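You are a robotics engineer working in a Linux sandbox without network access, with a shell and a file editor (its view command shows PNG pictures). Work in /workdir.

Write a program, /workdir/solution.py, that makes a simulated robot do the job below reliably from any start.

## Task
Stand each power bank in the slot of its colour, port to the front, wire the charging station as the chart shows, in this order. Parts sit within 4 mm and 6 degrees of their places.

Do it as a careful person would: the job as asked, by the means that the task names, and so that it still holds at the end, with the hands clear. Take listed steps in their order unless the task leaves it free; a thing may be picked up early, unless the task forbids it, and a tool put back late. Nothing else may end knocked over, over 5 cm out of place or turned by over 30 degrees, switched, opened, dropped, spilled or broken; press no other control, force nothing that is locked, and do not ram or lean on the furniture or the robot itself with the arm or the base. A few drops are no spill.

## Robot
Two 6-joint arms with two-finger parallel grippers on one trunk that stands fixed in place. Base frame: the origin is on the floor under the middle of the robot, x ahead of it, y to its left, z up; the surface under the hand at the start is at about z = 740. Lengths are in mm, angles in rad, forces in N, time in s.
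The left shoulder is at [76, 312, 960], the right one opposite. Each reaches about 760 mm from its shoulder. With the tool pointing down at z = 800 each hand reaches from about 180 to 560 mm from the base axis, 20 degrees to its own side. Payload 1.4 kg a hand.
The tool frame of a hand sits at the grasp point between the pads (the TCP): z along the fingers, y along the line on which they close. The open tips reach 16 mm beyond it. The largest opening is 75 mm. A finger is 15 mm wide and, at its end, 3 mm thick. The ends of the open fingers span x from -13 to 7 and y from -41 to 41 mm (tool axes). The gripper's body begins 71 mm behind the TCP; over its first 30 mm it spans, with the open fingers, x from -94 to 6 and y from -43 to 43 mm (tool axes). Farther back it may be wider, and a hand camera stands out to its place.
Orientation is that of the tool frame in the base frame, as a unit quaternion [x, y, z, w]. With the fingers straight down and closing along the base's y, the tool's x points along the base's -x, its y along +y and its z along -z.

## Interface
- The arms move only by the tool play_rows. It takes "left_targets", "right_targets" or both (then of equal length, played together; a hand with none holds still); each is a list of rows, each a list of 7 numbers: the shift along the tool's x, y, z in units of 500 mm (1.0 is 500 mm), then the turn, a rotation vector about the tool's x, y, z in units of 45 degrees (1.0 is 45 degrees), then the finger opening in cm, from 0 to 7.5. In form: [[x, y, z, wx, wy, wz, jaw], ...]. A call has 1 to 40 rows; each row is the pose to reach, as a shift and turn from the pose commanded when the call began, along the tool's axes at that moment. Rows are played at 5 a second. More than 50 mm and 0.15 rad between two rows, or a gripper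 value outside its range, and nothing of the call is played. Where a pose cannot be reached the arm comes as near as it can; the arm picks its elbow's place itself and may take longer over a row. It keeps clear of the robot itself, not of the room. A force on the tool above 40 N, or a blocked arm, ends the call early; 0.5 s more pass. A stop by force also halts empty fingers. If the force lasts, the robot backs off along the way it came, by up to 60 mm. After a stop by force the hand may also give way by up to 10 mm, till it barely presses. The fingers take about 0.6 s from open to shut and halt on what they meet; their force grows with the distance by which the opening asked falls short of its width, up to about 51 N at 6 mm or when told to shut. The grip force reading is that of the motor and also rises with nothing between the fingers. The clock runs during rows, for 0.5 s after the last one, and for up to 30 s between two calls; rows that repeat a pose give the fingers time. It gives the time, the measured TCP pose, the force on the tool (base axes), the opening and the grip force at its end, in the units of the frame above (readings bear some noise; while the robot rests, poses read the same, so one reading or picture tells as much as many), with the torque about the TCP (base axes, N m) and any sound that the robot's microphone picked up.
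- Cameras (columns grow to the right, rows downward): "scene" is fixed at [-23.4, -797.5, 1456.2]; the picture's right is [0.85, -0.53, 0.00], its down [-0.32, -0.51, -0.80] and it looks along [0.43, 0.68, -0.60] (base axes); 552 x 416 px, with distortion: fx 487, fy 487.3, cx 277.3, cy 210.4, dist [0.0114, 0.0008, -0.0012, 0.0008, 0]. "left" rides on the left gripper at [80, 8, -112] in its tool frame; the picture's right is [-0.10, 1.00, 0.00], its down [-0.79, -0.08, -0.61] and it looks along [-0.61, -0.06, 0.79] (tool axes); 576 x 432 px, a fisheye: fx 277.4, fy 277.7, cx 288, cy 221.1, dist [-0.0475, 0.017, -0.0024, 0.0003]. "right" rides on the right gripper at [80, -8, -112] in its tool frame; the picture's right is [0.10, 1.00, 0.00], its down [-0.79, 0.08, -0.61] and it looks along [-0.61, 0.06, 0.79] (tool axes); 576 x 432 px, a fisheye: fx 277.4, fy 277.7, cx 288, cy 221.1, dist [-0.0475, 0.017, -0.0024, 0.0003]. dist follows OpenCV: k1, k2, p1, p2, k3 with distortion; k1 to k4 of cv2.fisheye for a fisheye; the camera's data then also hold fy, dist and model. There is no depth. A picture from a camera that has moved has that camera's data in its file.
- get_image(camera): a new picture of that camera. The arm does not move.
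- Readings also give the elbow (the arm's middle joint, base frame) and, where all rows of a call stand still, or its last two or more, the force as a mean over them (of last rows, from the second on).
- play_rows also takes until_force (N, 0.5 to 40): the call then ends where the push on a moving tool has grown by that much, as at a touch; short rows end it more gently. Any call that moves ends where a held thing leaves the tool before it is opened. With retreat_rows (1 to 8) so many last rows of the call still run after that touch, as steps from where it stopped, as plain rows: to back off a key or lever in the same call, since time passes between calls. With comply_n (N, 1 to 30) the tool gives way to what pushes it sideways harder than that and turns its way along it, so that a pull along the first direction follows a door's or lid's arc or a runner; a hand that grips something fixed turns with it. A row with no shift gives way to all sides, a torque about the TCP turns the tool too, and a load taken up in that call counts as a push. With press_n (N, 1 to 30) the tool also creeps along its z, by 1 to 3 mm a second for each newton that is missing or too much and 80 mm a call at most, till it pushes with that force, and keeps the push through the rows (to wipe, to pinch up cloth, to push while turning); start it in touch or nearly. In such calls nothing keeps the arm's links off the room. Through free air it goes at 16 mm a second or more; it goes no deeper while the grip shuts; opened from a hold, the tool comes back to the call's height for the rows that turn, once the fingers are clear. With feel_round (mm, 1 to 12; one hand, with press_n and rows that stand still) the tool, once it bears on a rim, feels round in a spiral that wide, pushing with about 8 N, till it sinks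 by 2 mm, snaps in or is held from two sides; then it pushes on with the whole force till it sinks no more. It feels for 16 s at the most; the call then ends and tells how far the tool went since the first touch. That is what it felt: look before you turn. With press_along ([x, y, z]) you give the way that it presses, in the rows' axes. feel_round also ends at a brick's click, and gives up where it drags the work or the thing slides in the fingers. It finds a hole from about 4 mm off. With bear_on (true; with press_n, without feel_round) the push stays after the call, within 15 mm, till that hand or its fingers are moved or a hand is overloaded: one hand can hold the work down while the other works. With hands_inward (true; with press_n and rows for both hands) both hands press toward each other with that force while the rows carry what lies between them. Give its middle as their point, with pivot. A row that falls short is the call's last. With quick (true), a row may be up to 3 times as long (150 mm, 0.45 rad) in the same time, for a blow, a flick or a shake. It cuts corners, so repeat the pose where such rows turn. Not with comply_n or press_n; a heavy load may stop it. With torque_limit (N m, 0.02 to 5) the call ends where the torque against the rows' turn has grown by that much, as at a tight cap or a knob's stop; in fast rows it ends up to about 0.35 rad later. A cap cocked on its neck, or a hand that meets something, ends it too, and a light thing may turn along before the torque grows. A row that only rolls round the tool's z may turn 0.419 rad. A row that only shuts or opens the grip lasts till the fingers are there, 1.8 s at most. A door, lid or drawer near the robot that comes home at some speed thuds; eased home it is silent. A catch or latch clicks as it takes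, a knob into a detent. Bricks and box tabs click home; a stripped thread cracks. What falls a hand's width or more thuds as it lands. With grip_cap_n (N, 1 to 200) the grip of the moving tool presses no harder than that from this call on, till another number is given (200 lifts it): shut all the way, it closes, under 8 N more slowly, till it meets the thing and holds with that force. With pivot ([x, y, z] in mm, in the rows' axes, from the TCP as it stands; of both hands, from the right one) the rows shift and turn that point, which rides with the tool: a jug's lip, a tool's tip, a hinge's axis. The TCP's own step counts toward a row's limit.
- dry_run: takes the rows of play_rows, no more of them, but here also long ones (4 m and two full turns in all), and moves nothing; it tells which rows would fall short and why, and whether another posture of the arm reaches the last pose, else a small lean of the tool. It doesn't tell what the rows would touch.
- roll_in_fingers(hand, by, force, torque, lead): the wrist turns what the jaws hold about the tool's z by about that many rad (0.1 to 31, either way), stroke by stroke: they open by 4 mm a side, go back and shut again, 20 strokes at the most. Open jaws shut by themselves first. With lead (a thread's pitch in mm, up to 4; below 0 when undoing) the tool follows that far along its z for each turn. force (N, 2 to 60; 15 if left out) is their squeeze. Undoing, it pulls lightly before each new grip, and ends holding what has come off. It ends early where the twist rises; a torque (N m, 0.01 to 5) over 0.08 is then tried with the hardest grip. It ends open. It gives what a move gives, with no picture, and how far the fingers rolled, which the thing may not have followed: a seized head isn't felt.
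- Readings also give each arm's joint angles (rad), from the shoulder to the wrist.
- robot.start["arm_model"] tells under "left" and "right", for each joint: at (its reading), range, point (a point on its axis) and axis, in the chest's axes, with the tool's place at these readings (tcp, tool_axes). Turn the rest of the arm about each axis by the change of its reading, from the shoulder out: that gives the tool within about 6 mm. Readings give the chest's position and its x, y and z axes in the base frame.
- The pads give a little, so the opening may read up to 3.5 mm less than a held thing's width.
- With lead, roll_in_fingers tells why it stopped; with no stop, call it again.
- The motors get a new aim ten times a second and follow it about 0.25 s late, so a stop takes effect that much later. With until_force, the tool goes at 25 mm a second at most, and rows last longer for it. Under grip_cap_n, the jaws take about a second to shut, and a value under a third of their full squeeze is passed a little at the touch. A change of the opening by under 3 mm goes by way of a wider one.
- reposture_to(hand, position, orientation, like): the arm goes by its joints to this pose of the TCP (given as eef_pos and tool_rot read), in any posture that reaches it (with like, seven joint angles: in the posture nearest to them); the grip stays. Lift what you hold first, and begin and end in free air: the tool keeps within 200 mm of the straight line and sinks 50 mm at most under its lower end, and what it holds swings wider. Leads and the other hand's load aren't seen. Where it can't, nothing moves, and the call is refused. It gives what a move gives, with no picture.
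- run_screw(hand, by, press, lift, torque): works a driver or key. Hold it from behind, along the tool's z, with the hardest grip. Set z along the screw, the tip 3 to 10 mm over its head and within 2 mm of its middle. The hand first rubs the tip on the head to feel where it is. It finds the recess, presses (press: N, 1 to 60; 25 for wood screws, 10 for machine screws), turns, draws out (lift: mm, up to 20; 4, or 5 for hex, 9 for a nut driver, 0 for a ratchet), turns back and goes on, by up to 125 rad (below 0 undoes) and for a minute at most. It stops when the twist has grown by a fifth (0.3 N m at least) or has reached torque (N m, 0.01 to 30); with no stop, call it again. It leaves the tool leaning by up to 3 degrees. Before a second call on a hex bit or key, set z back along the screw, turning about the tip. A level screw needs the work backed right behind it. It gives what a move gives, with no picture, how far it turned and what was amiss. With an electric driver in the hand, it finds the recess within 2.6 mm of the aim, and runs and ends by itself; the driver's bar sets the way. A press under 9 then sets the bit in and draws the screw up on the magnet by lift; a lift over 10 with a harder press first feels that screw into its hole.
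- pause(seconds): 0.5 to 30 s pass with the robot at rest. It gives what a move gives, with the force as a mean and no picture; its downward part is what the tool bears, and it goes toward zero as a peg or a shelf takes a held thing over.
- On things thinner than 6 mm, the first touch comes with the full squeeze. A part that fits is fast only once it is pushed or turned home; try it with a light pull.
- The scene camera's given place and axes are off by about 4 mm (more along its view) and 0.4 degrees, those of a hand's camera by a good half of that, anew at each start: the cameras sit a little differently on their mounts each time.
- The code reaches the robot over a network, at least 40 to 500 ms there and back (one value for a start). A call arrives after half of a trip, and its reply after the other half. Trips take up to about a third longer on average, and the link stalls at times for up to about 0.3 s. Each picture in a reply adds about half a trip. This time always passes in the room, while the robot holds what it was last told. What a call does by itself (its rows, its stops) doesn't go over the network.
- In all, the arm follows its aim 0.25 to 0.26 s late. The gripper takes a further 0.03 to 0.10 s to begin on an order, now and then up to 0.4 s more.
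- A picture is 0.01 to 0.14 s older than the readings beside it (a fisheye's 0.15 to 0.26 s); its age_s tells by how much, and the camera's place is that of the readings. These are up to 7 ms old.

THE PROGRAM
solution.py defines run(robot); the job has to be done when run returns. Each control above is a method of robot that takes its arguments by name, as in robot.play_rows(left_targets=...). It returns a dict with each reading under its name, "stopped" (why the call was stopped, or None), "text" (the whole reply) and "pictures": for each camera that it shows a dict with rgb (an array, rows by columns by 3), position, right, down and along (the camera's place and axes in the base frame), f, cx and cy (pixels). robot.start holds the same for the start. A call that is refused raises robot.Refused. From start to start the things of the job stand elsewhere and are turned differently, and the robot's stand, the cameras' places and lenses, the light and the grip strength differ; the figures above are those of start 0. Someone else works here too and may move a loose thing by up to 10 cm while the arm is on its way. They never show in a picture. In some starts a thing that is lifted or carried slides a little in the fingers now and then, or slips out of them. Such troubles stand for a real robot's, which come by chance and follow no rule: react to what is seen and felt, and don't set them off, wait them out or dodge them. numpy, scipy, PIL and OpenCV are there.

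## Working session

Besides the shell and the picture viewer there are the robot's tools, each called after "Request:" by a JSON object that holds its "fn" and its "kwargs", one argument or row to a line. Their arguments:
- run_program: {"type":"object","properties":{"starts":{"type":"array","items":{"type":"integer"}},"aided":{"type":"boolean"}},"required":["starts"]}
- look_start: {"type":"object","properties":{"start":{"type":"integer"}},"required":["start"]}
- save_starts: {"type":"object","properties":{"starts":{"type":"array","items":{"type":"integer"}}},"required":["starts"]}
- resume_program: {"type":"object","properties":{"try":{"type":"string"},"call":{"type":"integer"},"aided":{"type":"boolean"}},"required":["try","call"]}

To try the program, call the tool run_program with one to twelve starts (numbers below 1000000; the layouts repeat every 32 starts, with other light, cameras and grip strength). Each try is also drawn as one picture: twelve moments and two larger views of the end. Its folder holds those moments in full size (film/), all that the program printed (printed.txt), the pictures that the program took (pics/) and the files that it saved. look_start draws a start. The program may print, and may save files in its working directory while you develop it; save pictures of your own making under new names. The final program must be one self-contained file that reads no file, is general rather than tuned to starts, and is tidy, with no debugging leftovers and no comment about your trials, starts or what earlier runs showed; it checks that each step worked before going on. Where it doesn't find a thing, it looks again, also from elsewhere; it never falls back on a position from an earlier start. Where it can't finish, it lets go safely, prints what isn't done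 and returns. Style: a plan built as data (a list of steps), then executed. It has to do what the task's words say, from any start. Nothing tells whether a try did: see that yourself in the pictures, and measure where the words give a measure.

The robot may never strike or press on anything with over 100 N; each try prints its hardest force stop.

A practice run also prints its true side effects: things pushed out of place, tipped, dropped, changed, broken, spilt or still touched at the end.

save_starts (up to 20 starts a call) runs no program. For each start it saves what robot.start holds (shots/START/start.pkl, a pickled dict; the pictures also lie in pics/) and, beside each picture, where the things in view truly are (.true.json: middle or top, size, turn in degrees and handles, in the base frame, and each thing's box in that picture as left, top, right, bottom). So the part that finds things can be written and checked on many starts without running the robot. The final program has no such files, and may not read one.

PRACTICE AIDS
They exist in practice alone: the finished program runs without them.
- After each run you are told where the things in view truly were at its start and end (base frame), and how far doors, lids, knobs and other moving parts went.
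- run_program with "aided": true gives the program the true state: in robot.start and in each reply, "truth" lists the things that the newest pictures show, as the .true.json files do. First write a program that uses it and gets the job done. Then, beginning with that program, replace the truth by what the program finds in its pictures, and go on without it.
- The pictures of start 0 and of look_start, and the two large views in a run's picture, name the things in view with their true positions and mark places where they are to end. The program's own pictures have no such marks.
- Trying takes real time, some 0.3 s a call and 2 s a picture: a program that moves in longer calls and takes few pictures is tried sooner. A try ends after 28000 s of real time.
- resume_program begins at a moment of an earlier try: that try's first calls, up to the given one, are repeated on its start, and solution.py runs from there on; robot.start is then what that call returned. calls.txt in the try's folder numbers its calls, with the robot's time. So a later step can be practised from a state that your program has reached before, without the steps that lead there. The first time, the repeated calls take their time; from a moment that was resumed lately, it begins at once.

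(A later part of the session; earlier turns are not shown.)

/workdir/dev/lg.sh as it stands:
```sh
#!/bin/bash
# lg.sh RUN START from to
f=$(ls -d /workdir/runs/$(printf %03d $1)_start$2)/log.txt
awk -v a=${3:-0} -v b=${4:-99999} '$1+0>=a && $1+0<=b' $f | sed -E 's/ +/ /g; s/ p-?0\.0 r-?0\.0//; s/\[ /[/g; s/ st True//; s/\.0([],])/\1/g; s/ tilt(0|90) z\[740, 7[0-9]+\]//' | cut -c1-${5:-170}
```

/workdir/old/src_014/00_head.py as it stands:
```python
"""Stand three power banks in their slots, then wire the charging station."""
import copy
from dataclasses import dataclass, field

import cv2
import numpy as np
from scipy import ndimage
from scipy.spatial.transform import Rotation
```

View /workdir/v/a.png

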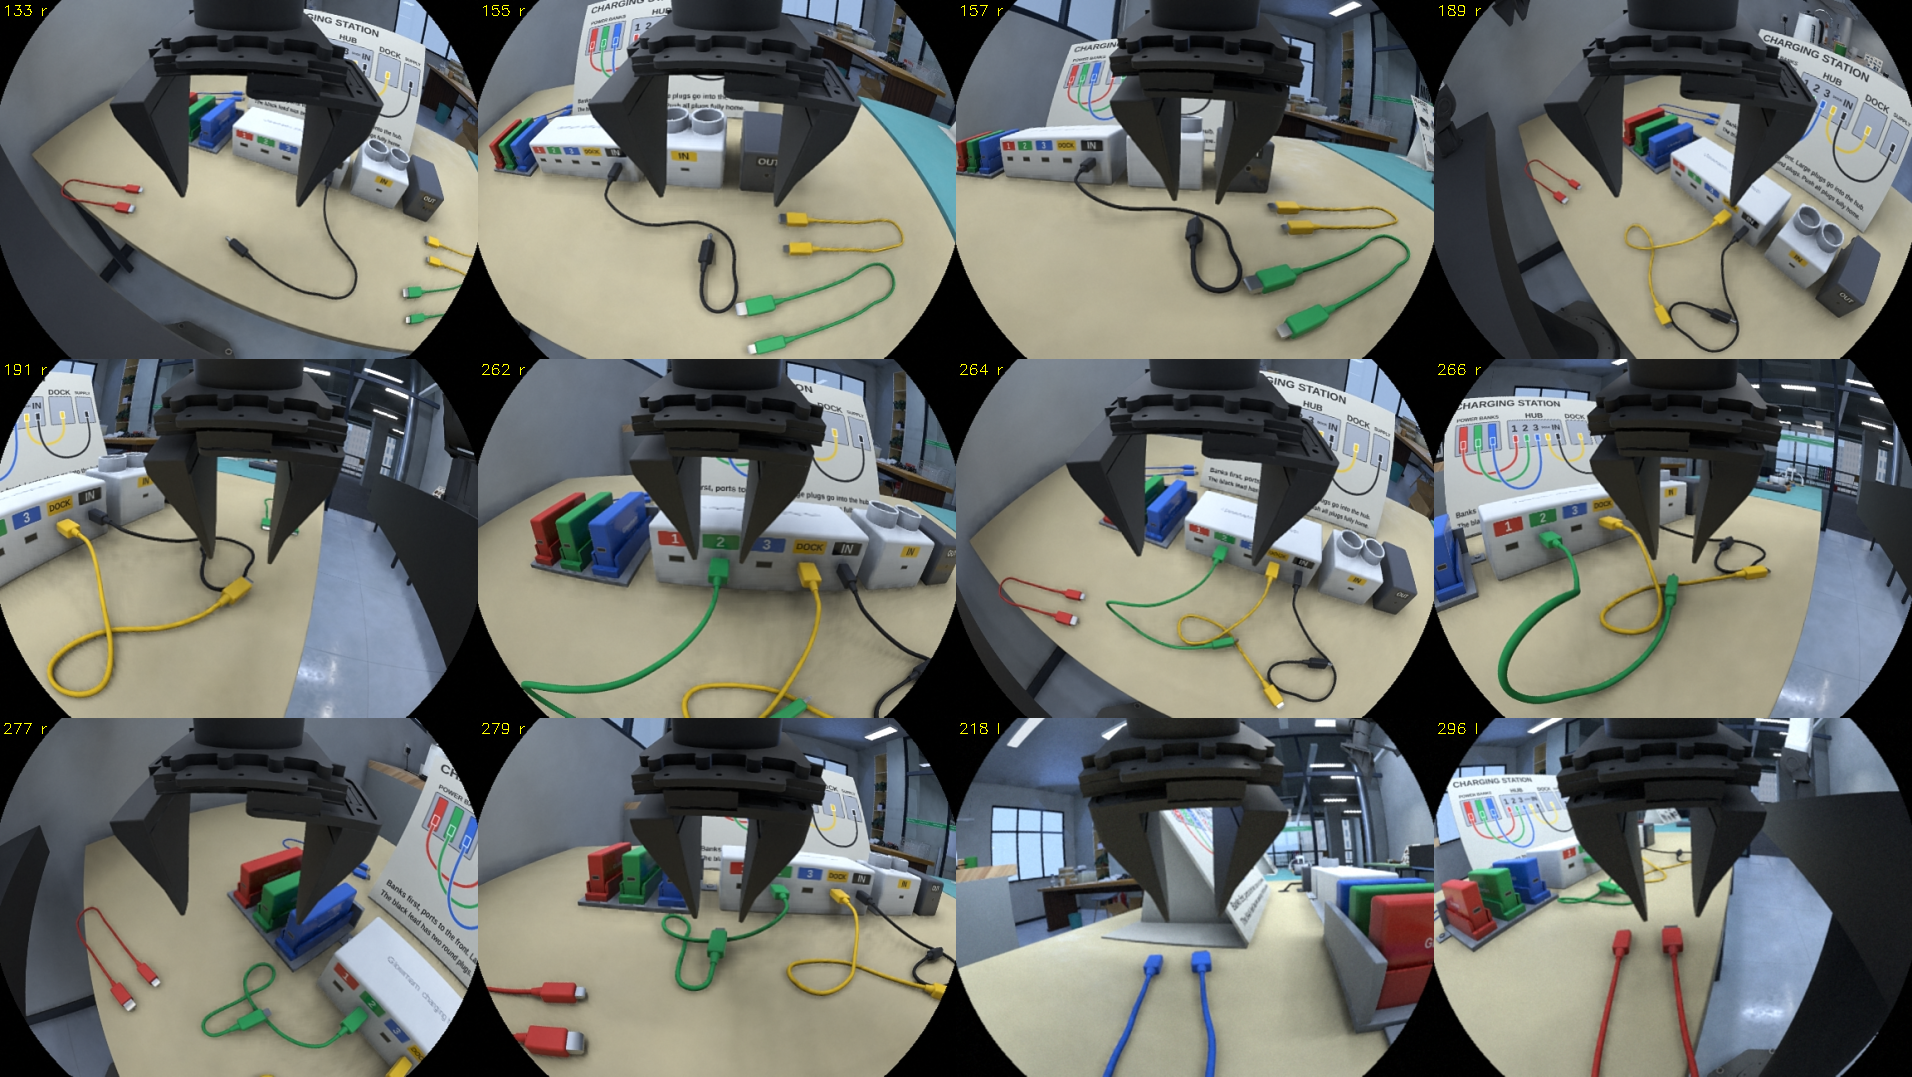

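```bash
cd /workdir; dev/lg.sh 16 2 95 9999 170 | grep -E "===|see_seated|TROUBLE|HEARD|TOUCH|set_down|found" | grep -v "found black\|connect dark" | cut -d' ' -f2,4- | sed -E 's/\[(-?[0-9.]+ ){5}-?[0-9.]+ ?\]//' | cut -c1-130 | awk '!(/TOUCH/ && p ~ /TOUCH/){print} {p=$0}'
```

```text
96 TROUBLE in stand : the green bank doesn't stand right
96 === stand green
98 found green bank [496.5 308.5 780.5] h-0.2 p4.6 r-0.1 236 | true power [511, 310, 778] h0 tilt5 z[746, 811]
136 TROUBLE in take : the black round plug is gone
140 TROUBLE in take : the black round plug is gone
158 TROUBLE in close_on : the fingers don't get round the black round plug
158 === connect yellow
160 found yellow small plug [386.4 -93.9 744.5] h111.2 209 | true small [381, -110, 744] h109
160 found yellow large plug [423.9 -79.4 744.5] h111.6 225 | true large [419, -96, 744] h109
169 TOUCH small dock [-0.42 -0.27 -1.74]
170 HEARD snap
174 see_seated dock True fit 0.96/33  | true small [446, -55, 772] h0 tilt90 z[767, 777]
174 === connect yellow
176 found yellow large plug [429.5 -79.8 744.5] h0.4 316 | true large [424, -97, 744] h-2
185 TOUCH large hub DOCK [-0.25 1.88 -0.39]
186 HEARD snap
190 see_seated hub DOCK True fit 0.93/36  | true large [447, 72, 772] h0 tilt90 z[767, 777]
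190 === connect blue
193 found blue small plug [667.1 343.4 744.5] h-64.9 256 | true small [680, 316, 744] h-69
193 found blue large plug [630.4 327.3 744.5] h-65.5 229 | true large [643, 300, 744] h-69
201 TROUBLE in close_on : the fingers don't get round the blue large plug
201 === connect blue
203 found blue small plug [667.9 344.2 744.5] h-64.9 248 | true small [680, 316, 744] h-69
203 found blue large plug [629.9 327.6 744.5] h-65.4 220 | true large [642, 300, 744] h-69
215 TOUCH large hub 3 [1.25 -1.29 -1.71]
216 HEARD snap
220 see_seated hub 3 True fit 0.94/40  | true large [446, 110, 772] h0 tilt90 z[767, 777]
220 === connect blue
222 found blue small plug [334.3 50.2 744.5] h-85.3 298 | true small [335, 38, 745] h-88 tilt93 z[739, 751]
232 TOUCH small blue bank [3.04 -0.46 -1.9 ]
233 HEARD snap
237 see_seated blue bank False fit 0.22/8  | true small [445, 263, 774] h-1 tilt91 z[769, 779]
239 see_seated blue bank False fit 0.53/26  | true small [445, 263, 774] h-1 tilt91 z[769, 779]
241 see_seated blue bank False fit 0.57/26  | true small [445, 263, 774] h-1 tilt91 z[769, 779]
243 see_seated blue bank False fit 0.58/27  | true small [445, 263, 774] h-1 tilt91 z[769, 779]
243 TROUBLE in connect : the blue small plug isn't home
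243 === connect blue
306 TROUBLE in find : the blue small plug wasn't found
306 === connect green
308 found green small plug [312.4 -209.1 744.5] h53.8 220 | true small [302, -222, 744] h51
308 found green large plug [344.5 -232.8 744.5] h54.3 230 | true large [334, -247, 744] h51
319 TOUCH large hub 2 [0.51 1.25 -1.28]
320 HEARD snap
324 see_seated hub 2 True fit 0.85/32  | true large [447, 148, 772] h0 tilt91 z[767, 777]
324 === connect green
327 found green small plug [313.5 28.8 744.5] h-74.8 318 | true small [313, 20, 748] h-77 tilt94 z[742, 755]
339 TOUCH small green bank [6.37 1.31 0.63]
351 TROUBLE in push_in : the green small plug doesn't find its port
352 set_down green small plug [357.7 274.7 744.5] h2.6 [358.8 275. 745. ] yaw3 lean-32 roll0
358 === connect green
360 found green small plug [343.9 272.6 744.5] h-3.2 219 | true small [353, 259, 747] h-5
362 TROUBLE in take : the green small plug is gone
362 === connect green
364 found green small plug [344.2 272.7 744.5] h-3.1 225 | true small [353, 259, 747] h-5
366 TROUBLE in take : the green small plug is gone
366 === connect red
370 found red large plug [260. 383.9 744.5] h-60.7 217 | true large [277, 373, 744] h-64
370 found red small plug [295.2 403.3 744.5] h-61.5 226 | true small [312, 392, 744] h-64
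380 TOUCH large hub 1 [2.96 0.34 -1.89]
381 HEARD snap
385 see_seated hub 1 True fit 0.92/38  | true large [447, 186, 772] h0 tilt90 z[767, 777]
385 === connect red
387 found red small plug [312. 131. 744.5] h-112.1 290 | true small [318, 119, 744] h-115
397 TOUCH small red bank [2.77 0.45 -1.81]
398 HEARD snap
402 see_seated red bank False fit 0.48/19  | true small [447, 359, 774] h0 tilt91 z[769, 779]
404 see_seated red bank True fit 0.61/28  | true small [447, 359, 774] h0 tilt91 z[769, 779]
```

View /workdir/runs/016_start2/film.png

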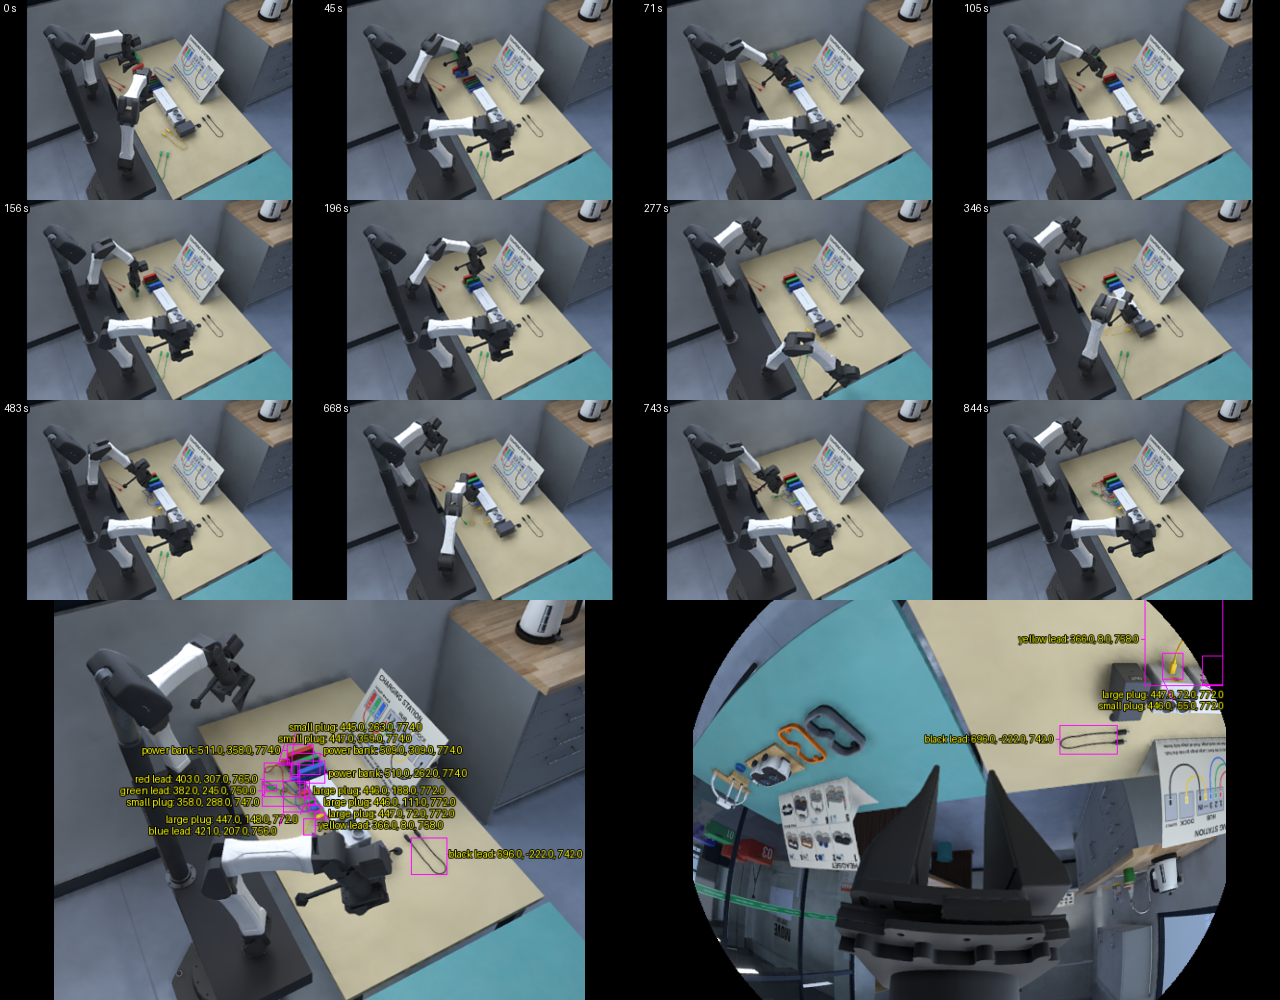

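```bash
cd /workdir; wc -l src/*.py dev/*.py
```

```text
    11 src/00_head.py
    98 src/10_geom.py
    84 src/20_picture.py
   172 src/30_shape.py
   139 src/40_things.py
   291 src/50_arm.py
   223 src/60_sight.py
   119 src/70_ways.py
   279 src/80_job.py
   376 src/90_skills.py
    51 src/99_plan.py
    63 dev/ba.py
    46 dev/ba2.py
    27 dev/ba3.py
    37 dev/cal.py
    41 dev/cal2.py
    28 dev/cam.py
    15 dev/ch.py
    12 dev/ch2.py
    16 dev/ch3.py
    25 dev/ch4.py
    24 dev/e1.py
    30 dev/e2.py
    19 dev/e3.py
    19 dev/e4.py
    13 dev/e5.py
    16 dev/ed.py
     1 dev/fake.py
    22 dev/far.py
    30 dev/fing.py
    24 dev/lay.py
     8 dev/ov.py
    26 dev/pv.py
    28 dev/reach.py
    36 dev/reach2.py
    90 dev/rec.py
    18 dev/replay.py
    10 dev/sc.py
    15 dev/snap.py
    10 dev/t1.py
    28 dev/t2.py
    10 dev/t3.py
    14 dev/t4.py
    13 dev/t5.py
     9 dev/top.py
    16 dev/views.py
    19 dev/vw.py
    38 dev/x1.py
    18 dev/x2.py
    24 dev/x3.py
     2 dev/x4.py
    67 dev/xlib.py
  2850 total
```

```bash
cd /workdir; cat src/00_head.py src/10_geom.py src/20_picture.py src/30_shape.py
```

```text
"""Stand three power banks in their slots, then wire the charging station."""
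import copy
import functools
from dataclasses import dataclass, field

import cv2
import numpy as np
from scipy import ndimage
from scipy.spatial.transform import Rotation


# ---------------------------------------------------------------- geometry

DEG = np.pi / 180
TABLE = 740.0
UP = np.array([0.0, 0.0, 1.0])
FINGERS_DOWN = np.diag([-1.0, 1.0, -1.0])


def rx(a):
    c, s = np.cos(a), np.sin(a)
    return np.array([[1, 0, 0], [0, c, -s], [0, s, c]])


def ry(a):
    c, s = np.cos(a), np.sin(a)
    return np.array([[c, 0, s], [0, 1, 0], [-s, 0, c]])


def rz(a):
    c, s = np.cos(a), np.sin(a)
    return np.array([[c, -s, 0], [s, c, 0], [0, 0, 1]])


def pose(place=(0, 0, 0), axes=None):
    """A 4 x 4 rigid transform."""
    T = np.eye(4)
    T[:3, 3] = place
    if axes is not None:
        T[:3, :3] = axes
    return T


def shifted(T, step):
    return pose(step) @ T


def lifted(T, height):
    return shifted(T, height * UP)


def inv(T):
    return pose(-T[:3, :3].T @ T[:3, 3], T[:3, :3].T)


def apply(T, points):
    return np.asarray(points, float) @ T[:3, :3].T + T[:3, 3]


def nudge(step):
    """The transform for a step of six numbers: a shift and a rotation vector."""
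    return pose(step[:3], cv2.Rodrigues(np.array(step[3:], float))[0])


def offset(A, B):
    """The step, in A's axes, that takes A to B."""
    D = inv(A) @ B
    return np.r_[D[:3, 3], Rotation.from_matrix(D[:3, :3]).as_rotvec()]


def adjoint(T):
    """Carries small steps from the frame T to the frame that T is given in."""
    A = np.zeros((6, 6))
    A[:3, :3] = A[3:, 3:] = T[:3, :3]
    A[:3, 3:] = np.cross(T[:3, 3], T[:3, :3].T).T
    return A


def spread(shift, degrees):
    """A covariance from standard deviations in mm and in degrees."""
    return np.diag(np.r_[np.broadcast_to(shift, 3), np.broadcast_to(degrees, 3) * DEG] ** 2.0)


def apart(A, B):
    return np.linalg.norm(A[:3, 3] - B[:3, 3])


def heading(T):
    return np.arctan2(T[1, 0], T[0, 0])


def wrap(angle):
    return (angle + np.pi) % (2 * np.pi) - np.pi


def unit(v):
    return v / (np.linalg.norm(v, axis=-1, keepdims=True) + 1e-12)


def grid(*axes):
    """All combinations of the given values, one to a row."""
    return np.stack(np.meshgrid(*axes, indexing="ij"), -1).reshape(-1, len(axes)).astype(float)


def tool_axes(yaw, lean):
    """Fingers down, then leant forward by `lean`, then turned about the vertical."""
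    return rz(yaw) @ ry(-lean) @ FINGERS_DOWN


# ---------------------------------------------------------------- pictures

INKS = ["red", "green", "blue", "yellow", "dark", "pale", "metal"]
LEAST_STEP = np.array([0.06, 0.04, 0.05, 0.07, 0.07, 0.03, 0.06])   # of an edge, for each ink


def ink_maps(rgb):
    """How strongly each pixel shows each ink; the last axis follows INKS."""
    r, g, b = rgb[..., 0], rgb[..., 1], rgb[..., 2]
    total = r + g + b + 30
    shade = 0.3 * np.log(total)
    return np.stack([(r - np.maximum(g, b)) / total, (g - np.maximum(r, b)) / total,
                     (b - np.maximum(r, g)) / total, (np.minimum(r, g) - b) / total,
                     -shade, (b - r) / total, shade + 2 * (b - r) / total], -1)


class Picture:
    """One picture with its lens. Points are given in the camera's own frame."""

    def __init__(self, shot):
        self.rgb = np.asarray(shot["rgb"], np.float32)
        self.size = np.array(self.rgb.shape[1::-1])
        self.focal = np.array([shot["f"], shot.get("fy", shot["f"])])
        self.middle = np.array([shot["cx"], shot["cy"]])
        self.k = np.array(shot.get("dist", np.zeros(5)), float)
        self.fisheye = shot.get("model") == "fisheye"
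        axes = Rotation.from_matrix(np.c_[shot["right"], shot["down"], shot["along"]])
        self.camera = pose(shot["position"], axes.as_matrix())
        self.inks = ink_maps(cv2.GaussianBlur(self.rgb, (0, 0), 0.6))
        self.clear = np.ones(self.rgb.shape[:2], np.uint8)
        if self.fisheye:
            v, u = np.indices(self.clear.shape)
            self.clear[np.hypot(u - self.middle[0], v - self.middle[1]) > 1.03 * self.focal[0]] = 0

    def project(self, points):
        x, y, z = np.moveaxis(np.asarray(points, float), -1, 0)
        if self.fisheye:
            r = np.hypot(x, y) + 1e-9
            t = np.minimum(np.arctan2(r, z), 1.9)
            gain = t * np.polyval(np.r_[self.k[3::-1], 1], t * t) / r
            return np.stack([x * gain, y * gain], -1) * self.focal + self.middle
        x, y = np.clip(np.array([x, y]) / np.maximum(z, 1e-3), -1.5, 1.5)
        k1, k2, p1, p2, k3 = self.k
        r2 = x * x + y * y
        gain = 1 + r2 * (k1 + r2 * (k2 + r2 * k3))
        return np.stack([x * gain + 2 * p1 * x * y + p2 * (r2 + 2 * x * x),
                         y * gain + 2 * p2 * x * y + p1 * (r2 + 2 * y * y)], -1) * self.focal + self.middle

    def rays(self, pixels):
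        u = (np.reshape(pixels, (-1, 2)) - self.middle) / self.focal
        if not self.fisheye:
            u = cv2.undistortPoints(u[:, None], np.eye(3), self.k)[:, 0]
            return unit(np.c_[u, np.ones(len(u))])
        t = d = np.hypot(*u.T) + 1e-9
        for _ in range(8):
            t = d / np.polyval(np.r_[self.k[3::-1], 1], t * t)
        return np.c_[u * (np.sin(t) / d)[:, None], np.cos(t)]

    def cover(self, points, margin=3):
        """Marks the outline of these points as hidden."""
        hull = cv2.convexHull(np.round(self.project(points)).astype(np.int32))
        cv2.fillConvexPoly(self.clear, hull, 0)
        if margin:
            cv2.polylines(self.clear, [hull], True, 0, 2 * margin)

    def without(self, hidden):
        """The same picture with more of it hidden."""
        other = copy.copy(self)
        other.clear = self.clear * ~hidden
        return other

    def nearest(self, layer, pixels):
        u = np.clip(np.round(pixels).astype(int), 0, self.size - 1)
        return layer[u[..., 1], u[..., 0]]

    def shows(self, pixels):
        inside = ((pixels > 1) & (pixels < self.size - 2)).all(-1)
        return inside & (self.nearest(self.clear, pixels) > 0)

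    def colours(self, pixels):
        return cv2.remap(self.rgb, pixels.astype(np.float32), None, cv2.INTER_LINEAR,
                         borderMode=cv2.BORDER_REPLICATE)


# ---------------------------------------------------------------- shapes and their fit to a picture

class Shape:
    """A rigid thing made of boxes and flat marks, with sample points along its edges.

    A sample holds: a point, the edge's direction, the two normals that meet there, the
    rounding (below zero on the rim of a mark), its ink, its weight and its box's number.
    """

    def __init__(self, pitch):
        self.pitch = pitch
        self.boxes = np.zeros((0, 2, 3))
        self.box_inks = np.zeros(0, int)
        self.samples = np.zeros((0, 16))

    def _edge(self, a, b, first, second, rounding, ink, weight, box, pitch=None):
        count = max(1, int(round(np.linalg.norm(b - a) / (pitch or self.pitch))))
        points = a + np.outer((np.arange(count) + 0.5) / count, b - a)
        rest = np.r_[unit(b - a), first, second, rounding, INKS.index(ink), weight, box]
        self.samples = np.r_[self.samples, np.c_[points, np.tile(rest, (count, 1))]]

    def box(self, xs, ys, zs, ink, rounding=0.0, weight=1.0, pitch=None):
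        ends = np.sort(np.array([xs, ys, zs], float), 1).T
        middle, half = ends.mean(0), (ends[1] - ends[0]) / 2 - rounding
        E = np.eye(3)
        for i in range(3) if weight else ():
            for s, t in grid([-1, 1], [-1, 1]):
                first, second = s * E[i - 1], t * E[i - 2]
                centre = middle + (first + second) * half
                self._edge(centre - E[i] * half, centre + E[i] * half, first, second,
                           rounding, ink, weight, len(self.boxes), pitch)
        self.boxes = np.r_[self.boxes, [ends]]
        self.box_inks = np.r_[self.box_inks, INKS.index(ink)]
        return self

    def mark(self, centre, width, height, ink, disc=False, weight=1.0, pitch=None):
        """A flat mark on the face of the latest box that looks along -x."""
        if disc:
            turn = np.arange(9) * np.pi / 4
            rim = 1.08 * np.c_[np.cos(turn), np.sin(turn)]
        else:
            rim = np.array([[1, 1], [-1, 1], [-1, -1], [1, -1], [1, 1]])
        rim = centre + np.c_[np.zeros(len(rim)), rim * [width / 2, height / 2]]
        for a, b in zip(rim, rim[1:]):
            outward = unit(np.cross(b - a, [1, 0, 0]))
            trim = 0 if disc else 0.7 * unit(b - a)
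            self._edge(a + trim, b - trim, [-1, 0, 0], outward, -1, ink, weight, len(self.boxes) - 1, pitch)
        return self

    def rim(self, corners, normal, outward, ink):
        """A line of edges in the plane with this normal, with the ink ending toward `outward`."""
        corners = np.array(corners, float)
        for a, b in zip(corners, corners[1:]):
            across = unit(np.cross(b - a, normal))
            self._edge(a, b, unit(EYE - a), across * np.sign(across @ outward), -1, ink, 1, 0,
                       min(self.pitch, np.linalg.norm(b - a) / 3))
        return self

    def hits(self, eye, points):
        """Where the rays through the points enter each box (1 is the point itself)."""
        step = points - eye
        t = (self.boxes - eye) / np.where(np.abs(step) < 1e-9, 1e-9, step)[:, None, None]
        near, far = t.min(2).max(-1), t.max(2).min(-1)
        return np.where((near < far) & (near > 0), near, np.inf)

    def outline(self, eye):
        """The samples seen from `eye`: their numbers, points and outward directions."""
        S = self.samples
        core, along, first, second, rounding = S[:, :3], S[:, 3:6], S[:, 6:9], S[:, 9:12], S[:, 12]
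        view = unit(eye - core)
        a, b = (view * first).sum(1), (view * second).sum(1)
        flat = rounding < 0
        ids = np.flatnonzero(np.where(flat, a > 0.3, a * b < 0))
        out = unit(np.cross(along[ids], view[ids]))
        out *= np.sign((out * (first + second)[ids]).sum(1))[:, None]
        out[flat[ids]] = second[ids][flat[ids]]
        points = core[ids] + out * np.maximum(rounding[ids], 0)[:, None]
        t = self.hits(eye, points + out)
        t[np.arange(len(ids)), S[ids, 15].astype(int)] = np.inf
        nearest = t.min(1)
        alike = np.isfinite(nearest) & (self.box_inks[t.argmin(1)] == S[ids, 13]) & ~flat[ids]
        keep = (nearest > 0.995) & ~alike
        return ids[keep], points[keep], out[keep]


@dataclass
class Fit:
    """Where a shape lies in a camera's frame, and how well its edges were found."""
    pose: np.ndarray
    information: np.ndarray = field(default_factory=lambda: np.zeros((6, 6)))
    found: float = 0.0
    share: float = 0.0


def edge_points(picture, shape, seen):
    """The shape's visible samples with their pixels and outward normals in the picture."""
    ids, points, out = shape.outline(inv(seen)[:3, 3])
    pixels = picture.project(apply(seen, points))
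    along = unit(picture.project(apply(seen, points + 0.2 * shape.samples[ids, 3:6])) - pixels)
    normals = along[:, ::-1] * [1, -1]
    outward = picture.project(apply(seen, points + 0.2 * out)) - pixels
    normals *= np.sign((normals * outward).sum(1))[:, None]
    keep = picture.shows(pixels - 2 * normals) & picture.shows(pixels + 2 * normals)
    return ids[keep], points[keep], pixels[keep], normals[keep]


def find_edges(picture, inks, pixels, normals, reach):
    """How far along each normal its ink ends, and how clearly (0 to 1)."""
    steps = np.arange(-reach - 2, reach + 2.1, 0.5)
    track = pixels[:, None] + normals[:, None] * steps[:, None]
    rgb = picture.colours(track)
    rows = np.arange(len(pixels))
    ink = ink_maps(rgb)[rows, :, inks]
    drop = (ink[:, :-8] + ink[:, 2:-6] - ink[:, 6:-2] - ink[:, 8:]) / 2 / LEAST_STEP[inks, None]
    drop *= picture.shows(track)[:, 4:-4]
    best = (drop * np.exp(-0.5 * (steps[4:-4] / reach) ** 2)).argmax(1)
    window = rgb[rows[:, None], best[:, None] + np.arange(9)]
    change = window[:, 0] - window[:, -1]
    part = ((window - window[:, -1:]) * change[:, None]).sum(2) / ((change ** 2).sum(1)[:, None] + 1)
    shift = steps[best] + 0.5 * (np.clip(part, 0, 1).sum(1) - 0.5)
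    return shift, np.clip(drop[rows, best] - 0.6, 0, 1)


def fit_shape(picture, shape, seen, covariance, reaches=(6, 4, 2, 2), expected=None):
    """Moves the shape from `seen` till its edges lie on those of the picture.

    `covariance`, in the shape's own axes, tells how far it may stray from `expected`.
    """
    expected = seen if expected is None else expected
    prior = np.linalg.inv(covariance)
    fit = Fit(seen)
    for reach in reaches:
        ids, points, pixels, normals = edge_points(picture, shape, seen)
        if len(ids) < 6:
            return Fit(seen)
        shift, clarity = find_edges(picture, shape.samples[ids, 13].astype(int), pixels, normals, reach)
        goal = (pixels * normals).sum(1) + shift
        weight = clarity * shape.samples[ids, 14]
        local = apply(seen, points)
        across = (picture.project(local) * normals).sum(1)
        slope = np.stack([(picture.project(local + 0.01 * e) * normals).sum(1) - across
                          for e in seen[:3, :3].T], 1) / 0.01
        J = np.c_[slope, np.cross(points, slope)]
        for scale in (0.6 * reach, 0.4 * reach, 0.3 * reach):
            miss = goal - (picture.project(apply(seen, points)) * normals).sum(1)
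            W = weight / (1 + (miss / scale) ** 2) ** 2 / max(1.0, 0.5 * reach) ** 2
            information = J.T @ (J * W[:, None])
            pull = J.T @ (W * miss) + prior @ offset(seen, expected)
            seen = seen @ nudge(np.linalg.solve(information + prior, pull))
        good = (clarity > 0.3) / (1 + (miss / 0.9) ** 4)
        fit = Fit(seen, information, good.sum(), np.average(good, weights=shape.samples[ids, 14]))
    return fit


def best_swing(picture, shape, seen, reach, rolls=(0,)):
    """Turns the camera, by up to `reach` pixels and by each roll, to where the edges match best."""
    layers = cv2.GaussianBlur(picture.inks, (0, 0), 1.2) / LEAST_STEP
    ids, points, pixels, normals = edge_points(picture, shape, seen)
    if len(ids) < 6:
        return seen
    pick = np.linspace(0, len(ids) - 1, min(len(ids), 300)).astype(int)
    inks, normals = shape.samples[ids[pick], 13].astype(int), normals[pick]
    weight, local = shape.samples[ids[pick], 14], apply(seen, points[pick])
    steps = np.arange(-reach, reach + 1, 2.5) / picture.focal[0]
    turns = Rotation.from_rotvec(grid(steps, steps, np.array(rolls) * DEG)).as_matrix()
    moved = picture.project(local @ turns.transpose(0, 2, 1))
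    sides = [np.clip(np.round(moved + s * normals).astype(int), 0, picture.size - 1) for s in (-2, 2)]
    inner, outer = (layers[u[..., 1], u[..., 0], inks] for u in sides)
    score = (np.clip(inner - outer, -0.5, 1.5) * picture.shows(moved)) @ weight
    return pose(axes=turns[score.argmax()]) @ seen
```

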